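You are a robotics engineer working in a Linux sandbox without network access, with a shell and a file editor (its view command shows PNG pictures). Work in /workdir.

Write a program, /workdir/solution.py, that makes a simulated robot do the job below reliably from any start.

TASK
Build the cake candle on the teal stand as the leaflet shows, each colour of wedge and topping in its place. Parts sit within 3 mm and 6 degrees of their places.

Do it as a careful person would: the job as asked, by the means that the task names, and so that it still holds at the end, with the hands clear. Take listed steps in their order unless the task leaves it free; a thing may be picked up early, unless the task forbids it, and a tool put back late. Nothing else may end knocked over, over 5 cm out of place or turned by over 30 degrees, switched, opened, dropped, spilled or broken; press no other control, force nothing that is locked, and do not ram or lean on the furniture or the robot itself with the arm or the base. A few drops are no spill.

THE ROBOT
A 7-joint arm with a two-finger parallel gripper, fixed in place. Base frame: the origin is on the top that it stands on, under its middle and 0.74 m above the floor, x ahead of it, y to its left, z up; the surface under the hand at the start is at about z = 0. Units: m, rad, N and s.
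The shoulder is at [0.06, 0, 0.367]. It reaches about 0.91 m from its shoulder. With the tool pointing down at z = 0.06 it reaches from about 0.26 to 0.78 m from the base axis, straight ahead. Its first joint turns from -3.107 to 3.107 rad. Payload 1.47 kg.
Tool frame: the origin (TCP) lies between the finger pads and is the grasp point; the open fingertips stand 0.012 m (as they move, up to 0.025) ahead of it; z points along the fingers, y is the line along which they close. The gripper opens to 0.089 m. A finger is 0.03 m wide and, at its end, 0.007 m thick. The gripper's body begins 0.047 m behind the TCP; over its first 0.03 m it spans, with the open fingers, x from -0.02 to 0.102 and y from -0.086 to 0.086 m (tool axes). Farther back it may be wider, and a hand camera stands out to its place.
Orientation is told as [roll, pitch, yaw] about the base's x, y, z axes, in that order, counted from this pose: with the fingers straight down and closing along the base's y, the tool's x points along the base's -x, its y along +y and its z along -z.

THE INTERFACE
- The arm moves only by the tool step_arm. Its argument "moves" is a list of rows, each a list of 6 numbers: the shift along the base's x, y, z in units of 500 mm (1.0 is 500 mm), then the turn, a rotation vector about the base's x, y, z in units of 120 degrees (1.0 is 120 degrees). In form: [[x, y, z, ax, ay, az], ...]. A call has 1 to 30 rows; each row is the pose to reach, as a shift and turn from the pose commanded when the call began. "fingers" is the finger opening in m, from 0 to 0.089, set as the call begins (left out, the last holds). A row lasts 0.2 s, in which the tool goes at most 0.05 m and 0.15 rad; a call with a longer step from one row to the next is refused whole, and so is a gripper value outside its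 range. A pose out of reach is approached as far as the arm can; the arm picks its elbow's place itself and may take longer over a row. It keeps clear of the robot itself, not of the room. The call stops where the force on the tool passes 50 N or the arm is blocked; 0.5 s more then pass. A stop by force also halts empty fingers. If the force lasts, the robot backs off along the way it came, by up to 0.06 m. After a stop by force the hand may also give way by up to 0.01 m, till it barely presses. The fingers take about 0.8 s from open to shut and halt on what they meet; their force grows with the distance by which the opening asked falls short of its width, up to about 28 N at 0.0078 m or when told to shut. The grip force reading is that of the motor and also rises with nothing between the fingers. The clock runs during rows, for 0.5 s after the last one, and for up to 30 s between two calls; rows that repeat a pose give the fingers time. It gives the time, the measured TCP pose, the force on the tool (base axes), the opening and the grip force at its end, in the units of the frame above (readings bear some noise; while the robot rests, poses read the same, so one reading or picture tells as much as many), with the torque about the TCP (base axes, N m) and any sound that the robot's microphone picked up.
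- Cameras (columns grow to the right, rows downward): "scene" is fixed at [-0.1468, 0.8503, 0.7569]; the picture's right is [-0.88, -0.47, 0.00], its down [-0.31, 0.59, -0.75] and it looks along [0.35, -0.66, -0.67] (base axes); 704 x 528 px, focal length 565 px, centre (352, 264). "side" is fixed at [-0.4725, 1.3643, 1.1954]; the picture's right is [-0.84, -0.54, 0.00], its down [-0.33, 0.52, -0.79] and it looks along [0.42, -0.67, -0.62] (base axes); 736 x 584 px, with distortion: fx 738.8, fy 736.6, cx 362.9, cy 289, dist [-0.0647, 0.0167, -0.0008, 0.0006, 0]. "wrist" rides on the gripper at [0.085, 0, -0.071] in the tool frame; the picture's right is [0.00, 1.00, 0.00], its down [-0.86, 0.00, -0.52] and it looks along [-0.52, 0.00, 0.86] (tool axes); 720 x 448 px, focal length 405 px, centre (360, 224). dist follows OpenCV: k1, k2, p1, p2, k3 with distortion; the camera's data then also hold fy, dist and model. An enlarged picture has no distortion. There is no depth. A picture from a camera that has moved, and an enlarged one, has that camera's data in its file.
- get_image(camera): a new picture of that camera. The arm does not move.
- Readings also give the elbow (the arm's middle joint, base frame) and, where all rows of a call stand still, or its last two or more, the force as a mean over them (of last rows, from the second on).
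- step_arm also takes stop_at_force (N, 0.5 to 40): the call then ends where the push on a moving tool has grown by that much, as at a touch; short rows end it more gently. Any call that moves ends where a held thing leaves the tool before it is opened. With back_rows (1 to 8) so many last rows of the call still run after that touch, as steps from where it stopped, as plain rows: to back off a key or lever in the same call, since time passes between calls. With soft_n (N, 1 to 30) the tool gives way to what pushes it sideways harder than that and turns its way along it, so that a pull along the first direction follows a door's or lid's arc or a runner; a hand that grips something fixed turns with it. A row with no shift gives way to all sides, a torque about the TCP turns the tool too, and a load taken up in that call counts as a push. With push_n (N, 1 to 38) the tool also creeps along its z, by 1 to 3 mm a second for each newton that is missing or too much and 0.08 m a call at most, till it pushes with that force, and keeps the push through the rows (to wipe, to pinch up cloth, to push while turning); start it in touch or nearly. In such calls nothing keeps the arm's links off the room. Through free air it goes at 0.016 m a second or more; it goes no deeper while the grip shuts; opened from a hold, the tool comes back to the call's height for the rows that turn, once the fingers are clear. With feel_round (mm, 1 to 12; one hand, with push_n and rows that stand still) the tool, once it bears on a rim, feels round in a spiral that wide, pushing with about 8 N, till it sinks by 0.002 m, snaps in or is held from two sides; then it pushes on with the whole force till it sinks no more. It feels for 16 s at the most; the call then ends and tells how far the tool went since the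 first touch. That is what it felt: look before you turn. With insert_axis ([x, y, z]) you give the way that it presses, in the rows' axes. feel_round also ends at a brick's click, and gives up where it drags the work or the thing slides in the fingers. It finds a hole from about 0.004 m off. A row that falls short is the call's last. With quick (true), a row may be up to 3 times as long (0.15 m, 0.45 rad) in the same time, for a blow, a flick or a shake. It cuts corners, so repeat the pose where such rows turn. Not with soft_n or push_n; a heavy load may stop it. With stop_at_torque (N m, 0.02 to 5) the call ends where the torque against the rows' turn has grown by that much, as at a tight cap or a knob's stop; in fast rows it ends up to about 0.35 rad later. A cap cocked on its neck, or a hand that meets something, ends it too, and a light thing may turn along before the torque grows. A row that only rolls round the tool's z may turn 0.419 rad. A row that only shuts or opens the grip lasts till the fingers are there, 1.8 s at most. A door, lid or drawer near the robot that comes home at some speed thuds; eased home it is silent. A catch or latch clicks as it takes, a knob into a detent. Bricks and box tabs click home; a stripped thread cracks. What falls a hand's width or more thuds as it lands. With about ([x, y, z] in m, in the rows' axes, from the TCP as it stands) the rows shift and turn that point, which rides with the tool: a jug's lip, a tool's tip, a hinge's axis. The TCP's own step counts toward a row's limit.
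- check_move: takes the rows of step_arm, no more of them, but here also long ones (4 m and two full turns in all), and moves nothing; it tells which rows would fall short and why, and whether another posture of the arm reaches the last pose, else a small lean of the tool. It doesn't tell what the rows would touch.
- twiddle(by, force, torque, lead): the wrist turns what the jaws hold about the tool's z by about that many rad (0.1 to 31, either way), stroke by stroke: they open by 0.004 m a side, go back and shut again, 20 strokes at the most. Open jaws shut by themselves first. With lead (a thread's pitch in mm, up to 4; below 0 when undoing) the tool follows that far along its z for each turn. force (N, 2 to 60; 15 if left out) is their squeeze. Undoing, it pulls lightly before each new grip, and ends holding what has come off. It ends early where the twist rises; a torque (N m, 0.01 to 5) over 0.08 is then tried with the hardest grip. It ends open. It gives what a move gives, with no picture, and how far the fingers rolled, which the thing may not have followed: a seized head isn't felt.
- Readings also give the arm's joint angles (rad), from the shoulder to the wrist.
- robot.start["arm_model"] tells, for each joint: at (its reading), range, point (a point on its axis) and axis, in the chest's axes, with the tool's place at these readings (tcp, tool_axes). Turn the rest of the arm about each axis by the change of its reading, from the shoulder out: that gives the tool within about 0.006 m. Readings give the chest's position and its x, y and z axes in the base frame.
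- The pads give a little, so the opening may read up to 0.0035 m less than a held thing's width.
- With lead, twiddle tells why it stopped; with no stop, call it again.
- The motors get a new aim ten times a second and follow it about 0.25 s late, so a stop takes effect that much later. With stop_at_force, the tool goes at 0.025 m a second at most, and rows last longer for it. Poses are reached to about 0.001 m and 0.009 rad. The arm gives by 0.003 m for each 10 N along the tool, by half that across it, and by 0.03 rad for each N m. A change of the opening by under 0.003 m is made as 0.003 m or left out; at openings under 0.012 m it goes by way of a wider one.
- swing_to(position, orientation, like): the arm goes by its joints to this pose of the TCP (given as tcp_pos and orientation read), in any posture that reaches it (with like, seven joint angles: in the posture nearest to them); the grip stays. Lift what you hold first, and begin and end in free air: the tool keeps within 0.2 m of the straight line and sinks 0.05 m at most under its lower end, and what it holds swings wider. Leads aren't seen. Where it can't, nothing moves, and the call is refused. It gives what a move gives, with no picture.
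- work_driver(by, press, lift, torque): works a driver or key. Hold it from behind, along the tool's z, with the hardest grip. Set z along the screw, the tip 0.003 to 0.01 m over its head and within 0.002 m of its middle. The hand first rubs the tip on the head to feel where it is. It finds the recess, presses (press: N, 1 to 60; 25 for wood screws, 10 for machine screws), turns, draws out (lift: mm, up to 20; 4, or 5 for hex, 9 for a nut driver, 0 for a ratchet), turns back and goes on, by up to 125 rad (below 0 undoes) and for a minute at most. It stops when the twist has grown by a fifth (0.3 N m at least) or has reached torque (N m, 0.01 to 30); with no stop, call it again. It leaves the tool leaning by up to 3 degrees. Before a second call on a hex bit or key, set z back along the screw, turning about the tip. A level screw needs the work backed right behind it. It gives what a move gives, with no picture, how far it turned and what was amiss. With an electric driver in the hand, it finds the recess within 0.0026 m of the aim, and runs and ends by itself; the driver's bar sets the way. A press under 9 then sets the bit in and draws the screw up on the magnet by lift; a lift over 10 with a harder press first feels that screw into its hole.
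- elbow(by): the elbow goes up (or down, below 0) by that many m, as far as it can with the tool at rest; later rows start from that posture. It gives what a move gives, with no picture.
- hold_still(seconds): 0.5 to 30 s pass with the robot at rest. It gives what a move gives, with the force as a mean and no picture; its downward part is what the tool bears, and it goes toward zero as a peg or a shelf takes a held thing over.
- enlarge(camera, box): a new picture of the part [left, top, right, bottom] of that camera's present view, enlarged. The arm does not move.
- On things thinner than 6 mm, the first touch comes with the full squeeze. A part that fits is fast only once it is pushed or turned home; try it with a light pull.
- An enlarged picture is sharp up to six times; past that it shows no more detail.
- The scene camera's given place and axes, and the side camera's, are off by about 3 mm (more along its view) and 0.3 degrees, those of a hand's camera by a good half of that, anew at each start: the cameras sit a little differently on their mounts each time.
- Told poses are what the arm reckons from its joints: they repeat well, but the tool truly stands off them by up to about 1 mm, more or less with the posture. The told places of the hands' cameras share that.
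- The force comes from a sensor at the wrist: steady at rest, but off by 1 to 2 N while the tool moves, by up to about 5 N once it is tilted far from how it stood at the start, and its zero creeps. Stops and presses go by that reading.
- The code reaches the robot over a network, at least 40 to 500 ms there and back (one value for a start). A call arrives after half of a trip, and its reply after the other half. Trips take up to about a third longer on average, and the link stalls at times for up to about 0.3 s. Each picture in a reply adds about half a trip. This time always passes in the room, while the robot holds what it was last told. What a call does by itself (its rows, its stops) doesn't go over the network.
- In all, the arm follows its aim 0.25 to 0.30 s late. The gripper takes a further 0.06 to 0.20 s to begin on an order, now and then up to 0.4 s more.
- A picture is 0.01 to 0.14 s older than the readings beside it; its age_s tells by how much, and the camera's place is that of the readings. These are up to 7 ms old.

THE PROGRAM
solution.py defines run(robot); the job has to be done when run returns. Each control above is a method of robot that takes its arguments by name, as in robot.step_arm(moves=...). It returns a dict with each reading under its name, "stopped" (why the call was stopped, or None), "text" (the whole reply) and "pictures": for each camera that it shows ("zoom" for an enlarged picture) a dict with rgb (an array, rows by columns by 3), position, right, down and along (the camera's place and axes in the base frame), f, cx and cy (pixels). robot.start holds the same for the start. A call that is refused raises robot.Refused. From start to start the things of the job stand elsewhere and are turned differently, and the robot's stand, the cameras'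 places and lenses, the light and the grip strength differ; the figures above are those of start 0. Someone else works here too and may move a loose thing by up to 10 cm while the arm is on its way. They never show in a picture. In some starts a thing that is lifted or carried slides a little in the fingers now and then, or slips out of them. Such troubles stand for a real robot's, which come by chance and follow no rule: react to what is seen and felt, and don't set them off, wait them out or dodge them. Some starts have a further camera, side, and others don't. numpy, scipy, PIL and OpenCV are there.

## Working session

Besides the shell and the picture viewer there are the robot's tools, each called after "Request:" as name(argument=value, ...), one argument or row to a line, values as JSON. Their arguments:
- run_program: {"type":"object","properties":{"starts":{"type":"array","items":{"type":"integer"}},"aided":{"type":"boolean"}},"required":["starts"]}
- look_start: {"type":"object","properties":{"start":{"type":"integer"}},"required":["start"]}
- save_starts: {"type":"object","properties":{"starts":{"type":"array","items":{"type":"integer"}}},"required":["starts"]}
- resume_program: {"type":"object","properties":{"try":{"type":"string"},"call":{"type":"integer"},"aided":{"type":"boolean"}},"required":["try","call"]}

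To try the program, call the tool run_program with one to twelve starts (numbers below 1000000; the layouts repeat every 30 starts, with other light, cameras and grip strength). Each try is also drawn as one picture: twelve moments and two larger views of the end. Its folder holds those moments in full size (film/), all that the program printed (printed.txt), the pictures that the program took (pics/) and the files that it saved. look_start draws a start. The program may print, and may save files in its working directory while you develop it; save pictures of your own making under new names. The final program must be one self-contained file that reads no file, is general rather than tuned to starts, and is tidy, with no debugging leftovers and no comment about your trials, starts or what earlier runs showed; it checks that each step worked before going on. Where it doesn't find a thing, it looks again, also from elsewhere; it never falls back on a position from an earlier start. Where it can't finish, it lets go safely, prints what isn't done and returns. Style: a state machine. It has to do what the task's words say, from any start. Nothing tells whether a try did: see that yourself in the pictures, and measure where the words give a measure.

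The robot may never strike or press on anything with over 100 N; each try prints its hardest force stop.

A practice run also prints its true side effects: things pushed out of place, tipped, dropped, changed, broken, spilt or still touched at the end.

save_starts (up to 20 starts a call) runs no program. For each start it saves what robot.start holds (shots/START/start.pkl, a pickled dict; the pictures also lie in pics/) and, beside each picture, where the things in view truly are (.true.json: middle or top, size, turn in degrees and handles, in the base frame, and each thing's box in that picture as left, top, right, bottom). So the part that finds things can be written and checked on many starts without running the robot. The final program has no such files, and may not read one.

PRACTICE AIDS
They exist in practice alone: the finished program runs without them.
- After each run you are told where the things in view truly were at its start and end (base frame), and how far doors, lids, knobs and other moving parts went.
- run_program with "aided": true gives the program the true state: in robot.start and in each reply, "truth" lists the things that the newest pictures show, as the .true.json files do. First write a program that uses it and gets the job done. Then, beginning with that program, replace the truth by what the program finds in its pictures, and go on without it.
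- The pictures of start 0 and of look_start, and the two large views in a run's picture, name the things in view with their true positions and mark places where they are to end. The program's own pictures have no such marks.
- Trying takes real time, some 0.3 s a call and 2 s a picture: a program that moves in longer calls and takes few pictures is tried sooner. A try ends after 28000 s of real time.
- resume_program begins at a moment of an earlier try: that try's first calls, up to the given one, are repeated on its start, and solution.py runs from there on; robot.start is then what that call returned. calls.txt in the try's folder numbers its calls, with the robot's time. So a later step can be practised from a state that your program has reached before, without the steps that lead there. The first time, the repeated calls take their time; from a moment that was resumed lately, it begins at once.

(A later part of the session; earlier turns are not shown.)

```bash
cd /workdir; ls; cat build.sh; wc -l src/*; cat src/m2_arm.py
```

```text
__pycache__
base0.py
bias.py
build.sh
cakefv.py
colstat.py
colstat2.py
data.py
dev.py
diffstat.py
ed.py
endstat.py
exp1.py
exp2.py
exp3.py
findtest.py
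fingercal.py
geo.py
handview.py
heldfit.py
heldfv.py
heldstat.py
heldview.py
lab.py
layouts.py
leaf.py
lib.py
logs.py
look1.py
lying.py
mkexp.py
mont.py
ov.py
pics
plan.py
plantest.py
plotlay.py
racktest.py
rd.py
replay.py
rim.py
runs
score.py
shots
solution.py
src
st.py
start0
stripes.py
t18.py
t18b.py
tmp
topeps.py
topeval.py
topeval2.py
topexp.py
toplab.py
tops.py
topview.py
tr.py
truth.py
v2.py
#!/bin/bash
# build.sh: lib.py + dev solution.py ; build.sh final: clean solution.py ; build.sh drop: dev + drop practice
cd /workdir; cat src/m[0-9]*.py src/dev_wrap.py > lib.py
if [ "$1" = final ]; then cat src/m[0-9]*.py | grep -v '#D$' > solution.py; elif [ "$1" = drop ]; then cat lib.py src/dev_drop.py > solution.py; else cp lib.py solution.py; fi
python3 -m py_compile solution.py
    26 src/dev_drop.py
    53 src/dev_wrap.py
   421 src/m1_shapes.py
   167 src/m2_arm.py
   340 src/m3_view.py
   397 src/m4_find.py
   383 src/m5_plan.py
   403 src/m6_scene.py
   455 src/m7_job.py
  2645 total


# ---------------------------------------------------------------- the arm

TOOL_DOWN = np.diag([-1.0, 1.0, -1.0])
FULLY_OPEN = 0.089
CAMERA = pose((0.085, 0, -0.071), turn(-31.1 * DEG * EY) @ turn(90 * DEG * EZ))


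def fingertip(opening):
    """How far the fingertips stand ahead of the TCP."""
    return np.sqrt(0.0547 ** 2 - ((opening - 0.017) / 2) ** 2) - 0.0292


def finger_kind(side):
    """One finger's rubber, plate and backing, from the middle of its tip's inner edge."""
    pieces = []
    for half, end, corner, faces in ((13.9, -1.6, 1.5, (0.1, 2.1)), (15.7, -0.6, 3, (2.1, 7.3)),
                                     (8.5, -9.3, 3.5, (5, 13.7))):
        arc = [(half - corner * (1 - np.cos(a)), end - corner * (1 - np.sin(a)))
               for a in np.linspace(0, 90 * DEG, 4)] + [(half, -40)]
        pieces.append(np.array([(way * x, side * y, z) for x, z in arc for way in (1, -1)
                                for y in faces]) * MM)
    return Kind("finger", "finger", "black", pieces, pieces)


FINGERS = {side: finger_kind(side) for side in (1, -1)}


def fingers_at(tool, opening):
    return [Thing(kind, tool @ pose((0, side * opening / 2, fingertip(opening))))
            for side, kind in FINGERS.items()]


def links_at(tool, opening):
    """The knuckles and links behind the fingers, as the hand's camera sees them."""
    heel = np.array([0, opening / 2, fingertip(opening)])
    corners = np.vstack([heel + box((-11, 13), (5, 22), (-27, -48)),
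                         box((-11, 13), (0, 12), (-40, -65)) + (42 * MM + 0.36 * opening) * EY])
    return [Thing(Kind("link", "finger", "black", [corners * (1, side, 1)], []), tool)
            for side in (1, -1)]


class Kinematics:
    """Forward and inverse kinematics for many postures at once."""

    def __init__(self, start):
        model = start["arm_model"]
        chest = pose(start["chest position"], np.array(start["chest axes"]).T)
        self.at = np.array(model["at"])
        self.limits = np.array(model["range"])
        self.points = place(chest, model["point"])
        self.axes = unit(np.array(model["axis"]) @ chest[:3, :3].T)
        self.tool = chest @ pose(model["tcp"], np.array(model["tool_axes"]).T)
        self.shoulder = self.points[1]

    def forward(self, joints):
        """Tool poses, and a point and the direction of each joint's axis."""
        count = len(joints)
        link = np.tile(np.eye(4), (count, 1, 1))
        points, axes = np.empty((2, count, 7, 3))
        for j in range(7):
            points[:, j] = place(link, self.points[j])
            axes[:, j] = link[:, :3, :3] @ self.axes[j]
            spin = turn((joints[:, j, None] - self.at[j]) * self.axes[j])
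            link[:, :3, :3] = link[:, :3, :3] @ spin
            link[:, :3, 3] = points[:, j] - link[:, :3, :3] @ self.points[j]
        return link @ self.tool, points, axes

    def solve(self, goals, seeds=None):
        """Elbow-up postures for tool poses, and which of them reach their pose."""
        if seeds is None:
            joints = np.tile([0, 0.6, 0, 1.9, 0, 0.7, 0], (len(goals), 1))
            joints[:, 0] = bearing(place(goals, (0, 0, -0.25)) - self.shoulder)
            rest = np.swapaxes(self.forward(joints)[0][:, :3, :3], 1, 2) @ goals[:, :3, :3]
            joints[:, 6] = np.arctan2(rest[:, 1, 0] - rest[:, 0, 1], rest[:, 0, 0] + rest[:, 1, 1])
        else:
            joints = np.array(seeds)
        low, high = self.limits[:6].T + [[0.1], [-0.1]]
        low[3] = 0.45
        upright = np.array([0, 0, 1, 0, 0.15, 0, 0])
        for pull in [3e-3] * 6 + [3e-4] * 6 + [1e-5] * 4:
            tool, points, axes = self.forward(joints)
            error = np.hstack([goals[:, :3, 3] - tool[:, :3, 3], 0.3 * turn_vector(
                goals[:, :3, :3] @ np.swapaxes(tool[:, :3, :3], 1, 2))])
            slopes = np.concatenate([np.cross(axes, tool[:, None, :3, 3] - points), 0.3 * axes], 2)
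            normal = slopes @ np.swapaxes(slopes, 1, 2) + np.diag(pull * (upright + 0.3))
            push = slopes @ error[..., None] - (pull * upright * joints)[..., None]
            step = np.linalg.solve(normal, push)[..., 0]
            joints += step / np.maximum(np.abs(step).max(1, keepdims=True) / 0.5, 1)
            joints[:, :6] = np.clip(joints[:, :6], low, high)
        if seeds is None:
            joints[:, 6] = wrap(joints[:, 6])
        good = (norm(error) < 1.5 * MM) & (np.abs(joints[:, 6]) < self.limits[6, 1] - 0.15)
        return joints, good & (joints[:, 5] > -1.2) & (joints[:, 5] < 2.4)


class Arm:
    """Moves the robot and keeps its latest readings."""

    def __init__(self, robot):
        self.robot = robot
        self.kinematics = Kinematics(robot.start)
        self._read(robot.start)
        self.aim = self.tool.copy()

    def _read(self, reply):
        rotation = Rotation.from_euler("xyz", reply["orientation"]).as_matrix() @ TOOL_DOWN
        self.tool = pose(reply["tcp_pos"], rotation)
        self.joints = np.array(reply["joint angles"])
        self.opening = reply["opening"]
        self.stopped = reply["stopped"]
        self.bumped = "force" in (self.stopped or "") or "block" in (self.stopped or "")
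        self.emptied = "left the tool" in (self.stopped or "")

    def _arrive(self, reply, goal):
        self._read(reply)
        arrived = not self.stopped and norm(self.tool[:3, 3] - goal[:3, 3]) < 4 * MM
        self.aim = goal.copy() if arrived else self.tool.copy()
        return arrived

    def swing(self, goal, joints, splits=4):
        """Go by the joints to a pose, in shorter legs where a long one is refused; tells
        whether the tool got there."""
        angles = Rotation.from_matrix(goal[:3, :3] @ TOOL_DOWN).as_euler("xyz")
        try:
            reply = self.robot.swing_to(position=goal[:3, 3].tolist(),
                                        orientation=angles.tolist(), like=joints.tolist())
        except self.robot.Refused:
            D("split", splits, self.joints, joints)  #D
            if not splits or np.abs(joints - self.joints).max() < 0.25:
                return self.slide(goal)
            halfway = (self.joints + joints) / 2
            return (self.swing(self.kinematics.forward(halfway[None])[0][0], halfway, splits - 1)
                    and self.swing(goal, joints, splits - 1))
        return self._arrive(reply, goal)

    def follow(self, tools, **options):
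        """Go through poses, one a row; tells whether the tool got to the last."""
        rows = [np.r_[(tool - self.aim)[:3, 3] / 0.5,
                      turn_vector(tool[:3, :3] @ self.aim[:3, :3].T) / (120 * DEG)].tolist()
                for tool in tools]
        try:
            return self._arrive(self.robot.step_arm(moves=rows, **options), tools[-1])
        except self.robot.Refused:
            return False

    def slide(self, goal, speed=0.1, rests=0, **options):
        """Go straight to a pose; tells whether the tool got there."""
        motion = np.r_[(goal - self.aim)[:3, 3], turn_vector(goal[:3, :3] @ self.aim[:3, :3].T)]
        count = int(np.clip(np.ceil(max(norm(motion[:3]) / (0.2 * speed), norm(motion[3:]) / 0.1)),
                            1, 30 - rests))
        return self.follow([twist(self.aim, self.aim[:3, 3], motion * min(k / count, 1))
                            for k in range(1, count + rests + 1)], **options)

    def lower(self, goal, way, touch, beyond=0.0):
        """Come slowly down a way to a pose, or a little beyond, till the tool meets something;
        tells how far short of the pose it ended."""
        back = unit(way)
        halt = shifted(goal, 12 * MM * back)
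        if self.slide(halt, 0.02, stop_at_force=touch):
            offset = halt @ np.linalg.inv(self.tool)
            self.slide(offset @ shifted(goal, -beyond * back), 0.006, stop_at_force=touch)
        return (self.tool - goal)[:3, 3] @ back

    def fingers(self, opening):
        return self.slide(self.aim, rests=2, fingers=float(np.clip(opening, 0, FULLY_OPEN)))
```

```bash
cd /workdir; cat src/m7_job.py
```

```text
# ---------------------------------------------------------------- the state machine

class State(enum.Enum):
    SURVEY = enum.auto()     # find the stand, the leaflet and the parts
    ALIGN = enum.auto()      # measure the rack, and where the stand is and how it is turned
    CHOOSE = enum.auto()     # pick the next part and plan its transfer
    INSPECT = enum.auto()    # look at it from another side to tell how it lies
    SEARCH = enum.auto()     # look for a part that is missing
    APPROACH = enum.auto()   # go over the part and look at it again
    GRIP = enum.auto()       # take it and lift it
    CARRY = enum.auto()      # bring it over its goal, measure both
    DIVERT = enum.auto()     # find another goal for a part that can't be set down at its own
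    SET_DOWN = enum.auto()   # lower it till it touches
    RELEASE = enum.auto()    # let go and rise
    CHECK = enum.auto()      # see where it has ended
    REVIEW = enum.auto()     # look over the finished cake
    RETIRE = enum.auto()     # take the hand away and report
    DONE = enum.auto()


MOST_CHOICES = 300
MOST_TRIES = 12
MOST_LOOKS = 4
MOST_SEARCHES = 36
VIEWS_PER_SWEEP = 7
MOST_ALIGNMENTS = 8
LOOKING_HEIGHT = 0.38
TOUCH = 4.0
EASY_TRANSFER = 11.0
# How far above its goal a part may touch and still go home when it is let go, and the
# shifts that are tried in turn where it touches higher.
SEATING = {"wedge": 1.8 * MM, "candle": 2.5 * MM, "topping": 5.5 * MM, "flower": 4.5 * MM}
RETRIES = [np.zeros(3)] + [(1.3 + 0.2 * k) * MM * heading(2.4 * k) for k in range(6)]


class Job:
    """Each state is the method of its name, which returns the next state."""

    def __init__(self, robot):
        self.robot = robot
        self.arm = Arm(robot)
        self.scene = Scene()
        self.mount = np.eye(4)
        self.shunned = []       # tool poses that the arm failed to reach
        self.bumps = np.zeros((0, 3))       # where the hand has met something unseen
        self.first_reach = np.vstack([place(self.arm.tool, places.reshape(-1, 3))
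                                      for places, _ in hand_balls([FULLY_OPEN])])
        self.choices = self.searches = self.sweeps = self.alignments = 0
        self.slot = None        # the slot that the present transfer fills, if it fills one
        self.part = None
        self.transfer = None
        self.held = None        # the part's frame in the tool's, while it is held
        self.origin = None      # the goal that puts it back where it was taken
        self.landings = self.diversions = 0
        self.aligned = self.reviewed = False

    def run(self):
        state = State.SURVEY
        while state is not State.DONE:
            D("--", state.name)  #D
            state = getattr(self, state.name.lower())()

    # -- moving and looking

    def obstacles(self, *without):
        scene = self.scene
        return Obstacles(self.arm.kinematics, scene.things(*without),
                         np.vstack([scene.clutter.foreign(scene.things()), self.bumps]),
                         scene.bounds(self.first_reach), 0 if scene.leaflet else 0.28,
                         self.shunned)

    def travel(self, goal, replans=3):
        """Go round the obstacles to a tool pose; tells whether the tool got there."""
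        arm, carrying = self.arm, self.held is not None
        joints, good = arm.kinematics.solve(goal[None])
        load = place(self.held, self.part.kind.cloud[::6]) if carrying else None
        route = good[0] and self.obstacles(self.part if carrying else None).route(
            arm.joints, joints[0], arm.opening, load)
        if not route:
            D("no route", good)  #D
            return False
        stops = [*arm.kinematics.forward(np.array(route))[0][:-1], goal]
        for stop, posture in zip(stops, route):
            before, joints = arm.aim, arm.joints
            if not arm.swing(stop, posture):
                if arm.bumped:
                    ahead = shifted(arm.tool, 0.02 * unit((stop - before)[:3, 3]))
                    self.bumps = np.vstack([self.bumps, place(ahead, BODY_BALLS[0][0] * MM),
                                            ahead[:3, 3]])
                    arm.swing(before, joints)
                return False
            if stop is not goal and np.abs(arm.joints - posture).max() > 0.3:
                D("replan", arm.joints, posture)  #D
                return replans > 0 and self.travel(goal, replans - 1)
        return True

    def look(self):
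        picture = self.robot.get_image(camera="wrist")["pictures"]["wrist"]
        return View(picture, self.mount, self.arm.tool, self.arm.opening)

    def look_from(self, tools, costs):
        """A view from the cheapest of the tool poses that the arm can get to, or None."""
        obstacles = self.obstacles()
        joints, good = self.arm.kinematics.solve(tools)
        room = np.minimum(obstacles.hand_room(tools, self.arm.opening), obstacles.arm_room(joints))
        usable = np.flatnonzero(good & (room > 12 * MM) & np.isfinite(costs))
        for k in usable[np.argsort((costs + effort(joints, self.arm.joints))[usable])][:8]:
            if self.travel(tools[k]):
                return self.look()
        return None

    def look_over(self, centre, directions, distance):
        """A view of as much as may be of the table that has been seen least round a centre."""
        scene = self.scene
        wanted = np.exp(-(norm(scene.cells - centre) / 0.55) ** 4) * 0.3 ** scene.sightings
        if scene.leaflet:
            ahead = place(np.linalg.inv(scene.leaflet.frame), scene.cells)[:, 1]
            wanted *= ahead < WALL_BEHIND_LEAFLET
        wanted *= ~screened(centre + 5 * EZ, scene.fixtures(), scene.cells) + 0.0
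        targets = np.unique(np.round(scene.cells[np.argsort(-wanted)[:300]] / 0.12), axis=0) * 0.12
        tools = camera_tools(targets, directions, distance, 8)
        tools = tools[norm((tools[:, :3, 3] - centre)[:, :2]) < 0.55]
        gains = coverage(tools, scene.cells, scene.fixtures()) @ wanted
        return self.look_from(tools, 6 - 6 * gains / max(gains.max(), 1e-9))

    def look_at(self, thing, distance, lean, avoid=()):
        """A view of a thing from about so far aslant, and not from the given places."""
        directions = [EZ] + [direction for slant in (15, 30, 42, 54)
                             for direction in leaning(slant * DEG, circle(12))]
        tools = camera_tools([thing.middle], directions, distance)
        rays = unit((tools @ CAMERA)[:, :3, 3] - thing.middle)
        costs = ((np.arccos(np.minimum(rays[:, 2], 1)) - lean) / (20 * DEG)) ** 2
        if not thing.upright:
            costs += 4 * (rays @ thing.frame[:3, 2]) ** 2
        for eye in avoid:
            costs += 3 * np.maximum(rays @ unit(eye - thing.middle), 0) ** 3
        shown = coverage(tools, place(thing.frame, thing.kind.corners[::3]),
                         self.scene.things(thing, *self.scene.seated()))
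        return self.look_from(tools, costs + 6 * (1 - shown.mean(1)))

    def holding(self):
        return not self.arm.emptied and abs(self.arm.opening - self.transfer.width) < 4.5 * MM

    def hover(self):
        """The tool's pose over the part that it is to take."""
        return shifted(self.part.frame @ self.transfer.grasp, self.transfer.way)

    def landing(self):
        """The tool's pose that puts the held part at its goal."""
        return self.transfer.goal.frame @ np.linalg.inv(self.held)

    def room(self, tool, way, opening):
        """How much room there is for the hand to come down a way to a pose and go back."""
        return self.obstacles(self.part).visit(
            tool[None], way[None], np.array([[self.transfer.width], [opening]]))[0][0]

    def plan(self, slot):
        """Plan the part's next transfer: to the slot if that is easy, else to where it stands
        straighter or has more room."""
        scene, part = self.scene, self.part
        planner = functools.partial(plan_transfer, self.obstacles(part), part,
                                    present=self.arm.joints)
        direct = staged = None
        if not part.kind.tumbled(part.frame):
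            direct = planner(scene.slot_goals(slot))
        if not direct or direct.cost > EASY_TRANSFER:
            staged = planner(scene.righting_goals(part))
        if not direct and not staged and part is not slot.part:
            staged = planner(scene.table_goals(part, part.kind.settled(part.frame[:3, :3])),
                             rough=True)
        self.slot, self.transfer = (None, staged) if staged else (slot, direct)
        D("plan", part, scene.slots.index(slot), direct, staged)  #D

    def lose_part(self):
        """The part has left the fingers."""
        print("The", self.part.kind.name, "slipped out of the fingers.")
        D("SLIP", self.part)  #D
        self.part.frame = shifted(self.arm.tool, -self.arm.tool[2, 3] * EZ) @ self.held
        self.part.fallen, self.held = True, None
        self.scene.forget(self.part)
        return State.SEARCH

    # -- the states

    def survey(self):
        scene, arm = self.scene, self.arm
        arm.slide(shifted(arm.aim, max(LOOKING_HEIGHT - arm.aim[2, 3], 0) * EZ))
        start, views, gauges = arm.aim[:3, 3] * (1, 1, 0), [self.look()], []
        scene.map_table(views[0])
        while len(views) < (7 if scene.leaflet else 16):
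            view = self.look_over(scene.stand.middle if scene.stand else start,
                                  [EZ] + leaning(20 * DEG, circle(6)), 0.52)
            if not view:
                break
            views.append(view)
            if not gauges:
                for opening in (0.048, 0.02):
                    arm.fingers(opening)
                    gauges.append(self.look())
                arm.fingers(FULLY_OPEN)
            self.mount = calibrate(views + gauges)
            scene.find_fixtures(views)
            scene.map_table(view)
            D("survey", view.eye, scene.stand, scene.leaflet)  #D
        if not scene.leaflet:
            print("The stand and the leaflet were not found.")
            return State.RETIRE
        scene.discover(views)
        scene.carve(views)
        return State.ALIGN

    def align(self):
        scene = self.scene
        self.alignments += 1
        view = scene.rack and self.look_at(scene.rack, 0.36, 0)
        if view:
            scene.rack = find_rack([view], scene.things(scene.rack)) or scene.rack
            scene.observe(view)
            D("rack", scene.rack)  #D
        eyes = []
        for distance in (0.3, 0.42, 0.5) if self.alignments <= MOST_ALIGNMENTS else ():
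            view = self.look_at(scene.stand, distance, 25 * DEG * bool(scene.seated()), eyes)
            if view and scene.refind_stand(view):
                scene.observe(view)
                self.aligned = True
                return State.CHOOSE
            eyes += [view.eye] if view else []
        print("The stand could not be measured.")
        return State.RETIRE

    def choose(self):
        scene = self.scene
        self.choices += 1
        if not self.aligned:
            return State.ALIGN
        scene.settle()
        slots = [s for s in scene.slots if not s.done and (s.tries < MOST_TRIES or not s.part)]
        if not slots or self.choices > MOST_CHOICES:
            return State.RETIRE if self.reviewed else State.REVIEW
        step = min(slot.step for slot in slots)
        pairs = [(slot, part) for slot in slots if slot.step == step
                 for part in ([slot.part] if slot.part else scene.loose(slot.kind))]
        if not pairs:
            return State.SEARCH
        slot, part = min(pairs, key=lambda pair: (
            pair[1].tries // 3 - 2 * scene.on_cake(pair[1]), pair[1].upright))
        self.part = part
        if not part.sure and part.looks < MOST_LOOKS:
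            return State.INSPECT
        self.plan(slot)
        (slot if slot.part else part).tries += 1 if self.transfer else 3
        doubtful = not self.transfer and part.looks >= MOST_LOOKS and not part.close_views()
        if doubtful or part.tries > MOST_TRIES:
            scene.forget(part)
            return State.SEARCH
        return State.APPROACH if self.transfer else State.INSPECT

    def inspect(self):
        part = self.part
        part.looks += 1
        self.arm.fingers(FULLY_OPEN)
        view = self.look_at(part, 0.18, (35 if part.upright else 50) * DEG,
                            [view.eye for view in part.close_views() or part.views[:1]])
        if view:
            self.scene.relocate(part, view)
            self.scene.observe(view)
        return State.CHOOSE

    def search(self):
        scene = self.scene
        self.searches += 1
        if self.searches > MOST_SEARCHES:
            return State.RETIRE
        self.arm.fingers(FULLY_OPEN)
        lost = next((part for part in scene.missing if part.looks < 3 and not scene.is_decoy(part)),
                    None)
        if lost:
            view = self.look_at(lost, 0.3, 20 * DEG * lost.looks, [v.eye for v in lost.views])
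            lost.looks += 1
            lost.views += [view] if view else []
        else:
            if self.sweeps % VIEWS_PER_SWEEP == 0:
                scene.sightings[:] = 0
            if self.sweeps == 2 * VIEWS_PER_SWEEP:
                scene.mistakes.clear()
            slant = (20, 40)[self.sweeps // VIEWS_PER_SWEEP % 2] * DEG
            self.sweeps += 1
            view = self.look_over(scene.stand.middle, [EZ] + leaning(slant, circle(6)), 0.4)
        if view:
            scene.observe(view)
        return State.CHOOSE

    def approach(self):
        scene, part, transfer = self.scene, self.part, self.transfer
        self.arm.fingers(transfer.opening)
        if not self.travel(self.hover()):
            self.shunned.append(part.frame @ transfer.grasp)
            return State.CHOOSE
        view = self.look()
        scene.relocate(part, view)
        scene.observe(view)
        if part not in scene.parts or not part.sure and part.looks < MOST_LOOKS:
            return State.CHOOSE
        near = (norm((self.hover() - self.arm.aim)[:3, 3]) < 10 * MM
                and angle_between(self.hover(), self.arm.aim) < 12 * DEG)
        room = self.room(part.frame @ transfer.grasp, transfer.way, transfer.opening)
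        D("near", near, "room", room / MM)  #D
        return State.GRIP if near and room > -0.2 * MM else State.CHOOSE

    def grip(self):
        arm, part, transfer = self.arm, self.part, self.transfer
        tool = part.frame @ transfer.grasp
        arm.slide(self.hover())
        part.views, part.looks = [], 0
        short = arm.lower(tool, transfer.way, TOUCH + 1)
        if short > 2 * MM:
            D("TOUCHED", short / MM)  #D
            self.shunned.append(tool)
            arm.slide(shifted(arm.aim, transfer.way))
            return State.CHOOSE
        arm.fingers(0)
        D("grip", arm.opening / MM, transfer.width / MM, (arm.tool - tool)[:3, 3] / MM)  #D
        if transfer.goal.base is self.scene.robot and arm.opening > 0.65 * transfer.width:
            transfer.width = min(arm.opening, transfer.width)
        if not self.holding():
            arm.fingers(max(transfer.opening, arm.opening + RELEASE_GAP))
            arm.slide(shifted(arm.aim, transfer.way))
            return State.CHOOSE
        self.scene.unseat(part)
        self.held = np.linalg.inv(arm.tool) @ part.frame
        self.held[1, 3] = np.linalg.inv(transfer.grasp)[1, 3]
        self.origin = Goal(self.scene.robot, part.frame, transfer.goal.hover, 12)
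        self.landings = self.diversions = self.searches = self.sweeps = 0
        self.reviewed = part.fallen = False
        arm.slide(shifted(arm.aim, transfer.way))
        return State.CARRY

    def carry(self):
        scene, part, goal = self.scene, self.part, self.transfer.goal
        arrived = self.holding() and self.travel(shifted(self.landing(), goal.hover * EZ))
        if not self.holding():
            return self.lose_part()
        if not arrived:
            self.shunned.append(self.landing())
            return State.DIVERT
        view = self.look()
        part.frame = view.tool @ self.held
        before = np.linalg.inv(view.tool) @ part.frame  #D
        quality = fit_held(part, view)
        D("held", round(quality, 2), part, (np.linalg.inv(view.tool) @ part.frame - before)[:3, 3] / MM, angle_between(view.tool @ before, part.frame) / DEG)  #D
        if quality > 0.3:
            self.held = np.linalg.inv(view.tool) @ part.frame
        scene.observe(view, part)
        if not scene.fit_base(goal.base, view):
            self.slot, self.aligned = None, False
            return State.DIVERT
        room = self.room(self.landing(), goal.hover * EZ, self.transfer.width + RELEASE_GAP)
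        D("room", room / MM)  #D
        return State.SET_DOWN if room > -1.5 * MM or self.diversions > 2 else State.DIVERT

    def divert(self):
        scene, part, transfer = self.scene, self.part, self.transfer
        self.diversions += 1
        self.landings = 0
        part.frame = self.arm.tool @ self.held
        goals = scene.table_goals(part, part.kind.settled(part.frame[:3, :3]), 6) + [self.origin]
        if self.slot and self.diversions < 2:
            goals += scene.slot_goals(self.slot)
        goal = self.diversions < 6 and best_goal(
            self.obstacles(part), np.linalg.inv(self.held), transfer.width, goals)
        D("divert", goal and goal.frame[:3, 3])  #D
        if not goal or goal.base is scene.robot:
            self.slot = None
        if goal:
            transfer.goal = goal
            return State.CARRY
        print("There is no way to a place for the", part.kind.name, "- it is put straight down.")
        below = shifted(part.frame, -part.level * EZ)
        transfer.goal = Goal(scene.robot, below, transfer.goal.hover)
        self.arm.lower(self.landing(), EZ, TOUCH, 2 * MM)
        return State.RELEASE

    def set_down(self):
        arm, goal = self.arm, self.transfer.goal
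        landing = shifted(self.landing(), RETRIES[self.landings])
        above = shifted(landing, goal.hover * EZ)
        arm.slide(above)
        short = np.inf
        if self.holding():
            short = arm.lower(landing, EZ, TOUCH, 0 if goal.drop else 1.5 * MM)
        D("short", short / MM, (arm.tool - landing)[:3, 3] / MM)  #D
        if not self.holding():
            return self.lose_part()
        self.landings += 1
        leeway = 15 * MM if goal.base is self.scene.robot else SEATING[self.part.kind.family]
        if short + goal.drop < leeway + (self.landings > 3) * 1.5 * MM:
            return State.RELEASE
        arm.slide(above, 0.05)
        if self.landings < (len(RETRIES) if goal.base is not self.scene.robot else 2):
            return State.CARRY
        self.shunned.append(landing)
        self.diversions += 1
        return State.DIVERT

    def release(self):
        arm, part, goal = self.arm, self.part, self.transfer.goal
        part.frame = goal.base.frame @ goal.seat
        self.held = None
        if self.slot:
            self.slot.fills += 1
        arm.fingers(self.transfer.width + RELEASE_GAP)
        arm.slide(shifted(arm.aim, goal.hover * EZ), 0.06)
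        return State.CHECK

    def check(self):
        scene, part = self.scene, self.part
        if self.slot:
            view = self.look_at(part, 0.21, (30 if part.kind.waist else 15) * DEG,
                                [scene.stand.middle + 0.11 * EZ])
        else:
            view = self.look()
        if not view:
            return State.CHOOSE
        if self.slot:
            self.aligned = scene.review(view)
        scene.relocate(part, view)
        scene.settle()
        scene.observe(view)
        return State.CHOOSE

    def review(self):
        eyes = []
        for _ in range(2):
            view = self.look_at(self.scene.stand, 0.26, 25 * DEG, eyes)
            if view:
                self.aligned &= self.scene.review(view)
                eyes.append(view.eye)
        self.reviewed = True
        return State.CHOOSE

    def retire(self):
        if self.scene.stand:
            self.look_at(self.scene.stand, 0.35, 0)
        for slot in self.scene.slots:
            if not slot.done:
                print(f"Not done: a {slot.kind.name} of step {slot.step} is not in its place.")
        if all(slot.done for slot in self.scene.slots):
            print("The cake is built.")
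        return State.DONE


def run(robot):
    Job(robot).run()
```

```bash
cd /workdir; cat src/m5_plan.py
```

```text
# ---------------------------------------------------------------- keeping clear

MAST = np.array([-0.1, 0.17])
ROOMY = 15 * MM
TIGHTEST = 0.3 * MM
RAISED_POSTURE = np.array([0, -0.25, 0, 2.05, 0, 1.35, 0])

# Balls that fill one finger, from the middle of its tip's inner edge, and the hand's body,
# from the TCP: places in millimetres and a radius.  The body's have a margin built in.
FINGER_BALLS = (
    (np.vstack([grid(span(12, 4), [3.7], [-4.3, -8]),
                grid([-12, 12], [3.7], np.arange(-12, -37, -4))]), 3.7),
    (grid([-3, 3], [7.3], np.arange(-15, -40, -6)), 6.5))
BODY_BALLS = (
    (np.vstack([grid([4], [-30, -10, 10, 30], [-69]), [(92, 0, -82), (62, 0, -100)],
                grid([-36], [-12, 12], [-96])]), 25),
    (grid([0], [-17, 17], [-100, -125, -150]), 41),
    (grid([0], [0], [-175, -205, -235]), 55))


def hand_balls(openings):
    """Groups of balls that fill the hand at each opening, in the tool's frame."""
    openings = np.asarray(openings, float)[:, None, None]
    pad = openings / 2 * EY + fingertip(openings) * EZ
    knuckle = (42 * MM + 0.36 * openings) * EY - (38 * MM + 0.08 * openings) * EZ
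    heel = pad + 9 * MM * EY - 42 * MM * EZ
    links = np.concatenate([heel, (2 * heel + knuckle) / 3, (heel + 2 * knuckle) / 3, knuckle,
                            knuckle - 16 * MM * EZ, knuckle - 32 * MM * EZ], 1)
    one_side = [(pad + places * MM, radius * MM) for places, radius in FINGER_BALLS]
    groups = [(np.concatenate([places, places * (1, -1, 1)], 1), radius)
              for places, radius in one_side + [(links, 13 * MM)]]
    return groups + [(places * MM, radius * MM) for places, radius in BODY_BALLS]


class Obstacles:
    """How much room the hand, the arm and a carried part have among the things."""

    def __init__(self, kinematics, things, foreign, sides, floor, shunned):
        """The hand has to stay within the sides of a footprint and over a floor."""
        self.kinematics, self.things, self.shunned = kinematics, things, shunned
        self.sides, self.floor = sides, floor
        self.tree = KDTree(np.vstack([place(t.frame, t.kind.cloud) for t in things] + [foreign]),
                           balanced_tree=False, compact_nodes=False)

    def gaps(self, centres, radius):
        gaps = self.tree.query(centres, eps=0.02, distance_upper_bound=radius + ROOMY)[0] - radius
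        lowest = centres[..., 2].min(-1) - radius - self.floor
        return np.minimum.reduce([gaps.min(-1), lowest + np.clip(lowest - MM, -MM, 3 * MM),
                                  -outside(self.sides, centres).max(-1) - radius,
                                  np.full(len(centres), ROOMY)])

    def hand_room(self, tools, openings):
        return np.min([self.gaps(tools[:, None, :3, 3] + places @ np.swapaxes(
            tools[:, :3, :3], 1, 2), radius) for places, radius in hand_balls(
                np.broadcast_to(openings, len(tools)))], 0)

    def arm_room(self, joints):
        points = self.kinematics.forward(joints)[1]
        shares = np.linspace(0, 1, 7)[:, None]
        upper, forearm = (points[:, None, k] * (1 - shares) + points[:, None, k + 2] * shares
                          for k in (1, 3))
        return np.minimum(self.gaps(np.concatenate([forearm, points[:, None, 6]], 1), 70 * MM),
                          norm(upper[..., :2] - MAST).min(1) - 105 * MM)

    def visit(self, tools, ways, openings):
        """Room for going straight from the end of each way to its pose, at the narrow and
        the wide opening there; and the postures at the ways' ends."""
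        room = self.hand_room(tools, openings[0])
        for tool in self.shunned:
            room[(norm(tools[:, :3, 3] - tool[:3, 3]) < 20 * MM)
                 & (np.sum(tools[:, :3, :3] * tool[:3, :3], (1, 2)) > 2.9)] = -1
        joints = np.zeros((len(tools), 7))
        for share in (0, 0.1, 0.25, 0.45, 0.7, 1):
            fit = np.flatnonzero(room > TIGHTEST)
            if not len(fit):
                break
            poses = shifted(tools[fit], share * ways[fit])
            room[fit] = np.minimum(room[fit], self.hand_room(poses, openings[1][fit]))
            if share in (0, 1):
                joints[fit], good = self.kinematics.solve(poses, joints[fit] if share else None)
                room[fit] = np.where(good, np.minimum(room[fit], self.arm_room(joints[fit])), -1)
        return room, joints

    def posture_room(self, joints, opening, load):
        """The room in postures, with the points of a load in the tool's frame, if there is one."""
        tools = self.kinematics.forward(joints)[0]
        room = np.minimum(self.hand_room(tools, opening), self.arm_room(joints))
        return room if load is None else np.minimum(room, self.gaps(place(tools, load), 0))

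    def swing_is_clear(self, start, end, opening, load):
        """Whether the arm can go by its joints between two postures."""
        joints = np.linspace(start, end, int(np.abs(end - start).max() / 0.03) + 5)
        room = self.posture_room(joints, opening, load)
        places = self.kinematics.forward(joints)[0][:, :3, 3]
        needed = np.minimum(room[0] + 0.03 * norm(places - places[0]),
                            room[-1] + 0.03 * norm(places - places[-1])) - 3 * MM
        sinks = places[:, 2].min() < min(places[0, 2], places[-1, 2]) - 0.04
        return not sinks and np.all(room >= np.minimum(needed, 12 * MM))

    def retreats(self, joints, opening, load):
        """Ways, by postures, that take the hand farther and farther up and away from one."""
        tool = self.kinematics.forward(joints[None])[0][0]
        inward = unit(BASE_AXIS - tool[:3, 3] * (1, 1, 0))
        straight = pose(tool[:3, 3] + 0.1 * (EZ + inward), tipped(tool[:3, :3], np.pi))
        stops, good = self.kinematics.solve(np.array([
            shifted(tool, 0.05 * EZ), shifted(tool, 0.12 * EZ), shifted(tool, 0.08 * (EZ + inward)),
            straight]), [joints] * 4)
        firsts = [[]] + [[stop] for stop in stops[good]]
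        ways = list(firsts)
        for share in (0.3, 0.6, 1):
            for first in firsts[:1] + firsts[2:]:
                last = [joints, *first][-1]
                rise = (RAISED_POSTURE - last) * (0, 1, 1, 1, 1, 1, 0)
                ways.append([*first, last + share * rise])
        least = min(self.posture_room(joints[None], opening, load)[0], 12 * MM) - 2 * MM
        return [way for way in ways
                if not way or self.posture_room(np.array(way), opening, load).min() > least]

    def route(self, start, end, opening, load):
        """Postures by which the arm gets to a posture, rising no more than it must."""
        @functools.cache
        def clear(first, second):
            return self.swing_is_clear(np.array(first), np.array(second), opening, load)

        ways = itertools.product(*(enumerate(self.retreats(joints, opening, load))
                                   for joints in (start, end)))
        for (_, out), (_, back) in sorted(ways, key=lambda way: way[0][0] + way[1][0]):
            legs = list(itertools.pairwise([start, *out, *back[::-1], end]))
            if all(clear(tuple(a), tuple(b)) for a, b in legs):
                return [stop for a, b in legs for stop in np.linspace(
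                    a, b, int(np.max(np.abs(b - a) / (1.1, 1, 1, 1, 1.6, 1.6, 7))) + 2)[1:]]
        return None


def crowding(room):
    """The cost of working with so little room."""
    return np.where(room > TIGHTEST, (np.maximum(6 * MM - room, 0) / (3 * MM)) ** 2, np.inf)


def effort(joints, present):
    """The cost of a posture: far to go, or near the ends of the wrist's range."""
    return (0.1 * norm(joints - present) + 0.3 * np.maximum(np.abs(joints[:, 4]) - 1.2, 0)
            + 2 * np.maximum(np.abs(joints[:, 6]) - 2.6, 0))


# ---------------------------------------------------------------- planning a transfer

PICK_HOVER = 65 * MM
RELEASE_GAP = 9 * MM


@dataclass
class Goal:
    """Where a part may rest, in the frame of a base; from how high above it is brought there,
    at what cost, and how far it drops when it is let go."""
    base: Thing
    seat: np.ndarray
    hover: float
    cost: float = 0.0
    drop: float = 0.0

    @property
    def frame(self):
        return shifted(self.base.frame @ self.seat, self.drop * EZ)


@dataclass
class Transfer:
    """How to take a part: the tool's frame in the part's, and the way out from there."""
    grasp: np.ndarray
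    width: float
    opening: float
    way: np.ndarray
    goal: Goal
    cost: float


def level_axes(part):
    """Level directions through half a turn, in a part's frame."""
    return [heading(yaw_of(part.frame) + a) @ part.frame[:3, :3] for a in circle(24)[:12]]


def pinches(part):
    """Where two flat pads hold a part just as it lies: middle and axis in its frame, width
    and cost."""
    kind, up = part.kind, part.frame[2, :3]
    if kind.family == "wedge":
        found = [((0.25, 0, 30), EX, 48, 0), ((0.25, 0, 35.5), EX, 48, 0.7)]
        for side in (1, -1):
            found.append(((2.2, -8 * side, 28), heading(119.5 * side * DEG), 57.4, 1))
        if not part.upright:
            found = [((0.25, 0, 20), EX, 48, 0)] + [
                ((16.1, 0, 20 + off), EY, 65.8, 1 + abs(off) / 20) for off in span(14, 7)] + [
                ((5, 0, 20) + rise * up, EZ, 40, rise / 20) for rise in (0, 10, 20)]
    elif kind.family == "flower":
        found = [((0, 0, 7), heading(a), 35, 0) for a in circle(12)[:6]
                 if abs(heading(a) @ up) < 0.3]
    else:
        height, width = kind.waist or (60 if part.upright else 40, 42)
        axes = level_axes(part) if part.upright else [unit(np.cross(up, EZ))]
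        if kind.name == "blueberry" and not part.upright:
            axes = [turn(a * up) @ axes[0] for a in span(75 * DEG, 15 * DEG)]
        found = [((0, 0, height), axis, width, 2 * abs(axis[2])) for axis in axes]
    return [(np.array(middle) * MM, axis, width * MM, cost)
            for middle, axis, width, cost in found if abs(axis @ up) < 0.55]


def rough_pinches(part):
    """Like pinches, but anywhere that friction holds the part, which may turn a little."""
    points, up = part.kind.cloud, part.frame[2, :3]
    found = []
    for axis in level_axes(part):
        along = points @ axis
        sides = points[along > along.max() - 0.5 * MM], points[along < along.min() + 0.5 * MM]
        first, second = (side.mean(0) for side in sides)
        skew = np.arccos(min(unit(first - second) @ axis, 1))
        middle = (first + second) / 2
        middle += max(min((side @ up).max() for side in sides) - 10 * MM - middle @ up, 0) * up
        if skew < 22 * DEG and np.ptp(along) < 70 * MM:
            found.append((middle, axis, np.ptp(along), (skew / (12 * DEG)) ** 2))
    return found


def grasps(part, rough):
    """Ways to hold a part: tool frames in the part's frame, widths and costs."""
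    depths = {"wedge": ((10, 0), (4.5, 0.6)), "candle": ((10, 0),), "flower": ((4, 0),),
              "topping": ((7.5, 0), (6, 0.2), (4.5, 0.9))}[part.kind.family]
    leans = np.array([0, 10, 20, 32, 45, 60] + rough * [5, 15, 26, 38]) * DEG
    options = [(way * lean, across * MM, depth * MM,
                cost + (lean / (30 * DEG)) ** 2 + 0.6 * (across / 6) ** 2)
               for lean in leans for way in ((1, -1) if lean else (1,))
               for across in [0, -5, 5, -10, 10] + rough * [-11.5, 11.5] for depth, cost in depths]
    lean, across, depth, costs = np.array(options).T
    cloud, found = part.kind.cloud, []
    for (middle, line, width, cost), way in itertools.product(
            pinches(part) + (rough_pinches(part) if rough else []), (1, -1)):
        axis = way * line
        down = unit(np.cross(axis, np.cross(axis, part.frame[2, :3])))
        frames = np.tile(np.eye(4), (len(options), 1, 1))
        frames[:, :3, :3] = np.c_[np.cross(axis, down), axis, down] @ turn(lean[:, None] * EY)
        frames[:, :3, 3] = (middle - across[:, None] * frames[:, :3, 0]
                            - (fingertip(width) - depth)[:, None] * frames[:, :3, 2])
        corners = place(np.linalg.inv(frames), part.kind.corners)
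        on_pad = (np.abs(corners[..., 0]) < 16 * MM) & (corners[..., 2] < fingertip(width))
        fits = ~np.any(on_pad & (np.abs(corners[..., 1]) > width / 2 + MM)
                       | (corners[..., 2] < -42 * MM), 1)
        for side in (axis, -axis) if rough else ():
            contacts = place(np.linalg.inv(frames),
                             cloud[(cloud - middle) @ side > width / 2 - 0.8 * MM])
            fits &= np.any((np.abs(contacts[..., 0]) < 10.5 * MM)
                           & (contacts[..., 2] < fingertip(width) - 3 * MM), 1)
        for roll in (0, 9, -9) if rough and not part.kind.waist else (0,):
            rolled = twist(np.eye(4), middle, np.r_[abs(roll) * 0.6 * MM * down,
                                                    roll * DEG * np.cross(axis, down)])
            found.append((rolled @ frames[fits], np.full(fits.sum(), width),
                          costs[fits] + cost + abs(roll) / 4))
    return [np.concatenate(column) for column in zip(*found)] if found else [np.zeros(0)] * 3


def distinct(rows):
    """The first of each group of like rows, and each row's group."""
    _, firsts, groups = np.unique(np.round(rows, 4) + 0.0, axis=0, return_index=True,
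                                  return_inverse=True)
    return firsts, groups.ravel()


def pick_costs(obstacles, part, tools, widths, present, rough):
    """For tool poses on a part: the cost, opening and way out of the best visit."""
    count = len(tools)
    best = (np.full(count, np.inf), np.zeros(count), np.zeros((count, 3)))
    corners = place(part.frame, part.kind.corners)
    overhangs = [t for t in obstacles.things if t.kind.family in ("stand", "robot")
                 and KDTree(t.kind.cloud[::5, :2]).query(
                     place(np.linalg.inv(t.frame), part.middle)[:2])[0] < 0.08]
    exits = [(np.tile(EZ, (count, 1)), 0)]
    if part.level < 3 * MM:
        exits.append((-tools[:, :3, 2], 0.5))
        exits += [(unit(0.5 * EZ + way * np.cross(tools[:, :3, 1], EZ)), 1)
                  for way in (1, -1) if rough]
    for (directions, exit_cost), (gap, gap_cost) in itertools.product(exits, ((16, 0), (7, 1))):
        rows = np.flatnonzero(best[0] > exit_cost + gap_cost + 0.5)
        if not len(rows):
            continue
        ways, openings = PICK_HOVER * directions[rows], widths[rows] + gap * MM
        room, joints = obstacles.visit(tools[rows], ways, (widths[rows], openings))
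        costs = exit_cost + gap_cost + crowding(room) + effort(joints, present)
        firsts, groups = distinct(ways)
        swept = corners + np.multiply.outer(ways[firsts], (0.12, 0.2, 0.3, 0.45, 0.7, 1)
                                            ).swapaxes(1, 2)[:, :, None]
        caught = np.any([t.holds(swept).any((1, 2)) for t in overhangs]
                        + [np.zeros(len(firsts), bool)], 0)
        better = (costs < best[0][rows]) & ~caught[groups]
        for column, values in zip(best, (costs, openings, ways)):
            column[rows[better]] = values[better]
    return best


def set_down_costs(obstacles, tools, hovers, widths, known):
    """The cost of visiting tool poses at goals; `known` keeps the ones worked out so far."""
    keys = [row.tobytes() for row in np.round(
        np.c_[tools[:, :3].reshape(-1, 12), hovers, widths], 4) + 0.0]
    rows = np.array(list({key: k for k, key in enumerate(keys) if key not in known}.values()))
    if len(rows):
        room, joints = obstacles.visit(tools[rows], hovers[rows, None] * EZ,
                                       (widths[rows], widths[rows] + RELEASE_GAP))
        known.update(zip([keys[k] for k in rows], crowding(room) + effort(joints, joints)))
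    return np.array([known[key] for key in keys])


def lean_costs(frames, goals):
    """For each grasp and goal: the goal's cost and that of the tool's lean there."""
    ups = np.array([goal.frame[2, :3] for goal in goals])
    leans = np.arccos(np.clip(-frames[:, :3, 2] @ ups.T, -1, 1))
    return np.where(leans < 88 * DEG, (leans / (45 * DEG)) ** 2 + [g.cost for g in goals], np.inf)


def best_goal(obstacles, grasp, width, goals):
    """The cheapest goal for a part that is already held, or None."""
    costs = lean_costs(grasp[None], goals)[0] + set_down_costs(
        obstacles, np.array([goal.frame for goal in goals]) @ grasp,
        np.array([goal.hover for goal in goals]), np.full(len(goals), width), {})
    return goals[costs.argmin()] if np.isfinite(costs).any() else None


def plan_transfer(obstacles, part, goals, present, rough=False):
    """The cheapest way to take a part and set it down at one of the goals, or None."""
    frames, widths, costs = grasps(part, rough)
    if not len(frames) or not goals:
        return None
    goal_frames = np.array([goal.frame for goal in goals])
    hovers = np.array([goal.hover for goal in goals])
    floors = costs[:, None] + lean_costs(frames, goals)
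    order = np.argsort(floors.min(1), kind="stable")[:np.isfinite(floors.min(1)).sum()]
    best, least, known = None, np.inf, {}
    for rows in (order[chunk] for chunk in chunks(len(order), 120)):
        if 1.5 * floors[rows[0]].min() + 0.8 > least:
            break
        picks, *visits = pick_costs(obstacles, part, part.frame @ frames[rows], widths[rows],
                                    present, rough)
        sums = floors[rows] + picks[:, None]
        pairs = np.argsort(sums, None)[:min(np.isfinite(sums).sum(), 3000)]
        for chunk in chunks(len(pairs), 300):
            pick, goal = np.unravel_index(pairs[chunk], sums.shape)
            if sums[pick[0], goal[0]] + 0.3 > least:
                break
            totals = sums[pick, goal] + set_down_costs(
                obstacles, goal_frames[goal] @ frames[rows[pick]], hovers[goal],
                widths[rows[pick]], known)
            k = totals.argmin()
            if totals[k] < least:
                least = totals[k]
                best = Transfer(frames[rows[pick[k]]], widths[rows[pick[k]]],
                                *(column[pick[k]] for column in visits), goals[goal[k]], least)
    return best


def camera_tools(targets, directions, distance, rolls=12):
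    """Tool poses that show each target above the fingers, from each direction."""
    tools = []
    for target, direction in itertools.product(targets, directions):
        across = unit(np.cross(direction, EX + 0.01 * EY))
        camera = pose(target + distance * direction,
                      np.c_[across, np.cross(across, direction), -direction])
        tools += [camera @ pose(rotation=turn(roll * EZ) @ turn(-7 * DEG * EX))
                  for roll in circle(rolls)]
    return np.array(tools) @ np.linalg.inv(CAMERA)


def coverage(tools, points, things):
    """For each tool pose and point: how well its camera shows the point, from 0 to 1."""
    cameras = tools @ CAMERA
    right, down, depth = np.moveaxis(place(np.linalg.inv(cameras), points), -1, 0)
    firsts, groups = distinct(cameras[:, :3, 3])
    hidden = np.array([screened(eye, things, points) for eye in cameras[firsts, :3, 3]])
    inside = (np.abs(right) < 0.8 * depth) & (down > -0.5 * depth) & (down < 0.35 * depth)
    return (inside & ~hidden[groups]) / (1 + (np.hypot(depth, right) / 0.7) ** 6)


def leaning(lean, bearings):
    """Directions that lean so far from straight up."""
    return [np.cos(lean) * EZ + np.sin(lean) * heading(b) for b in bearings]
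```

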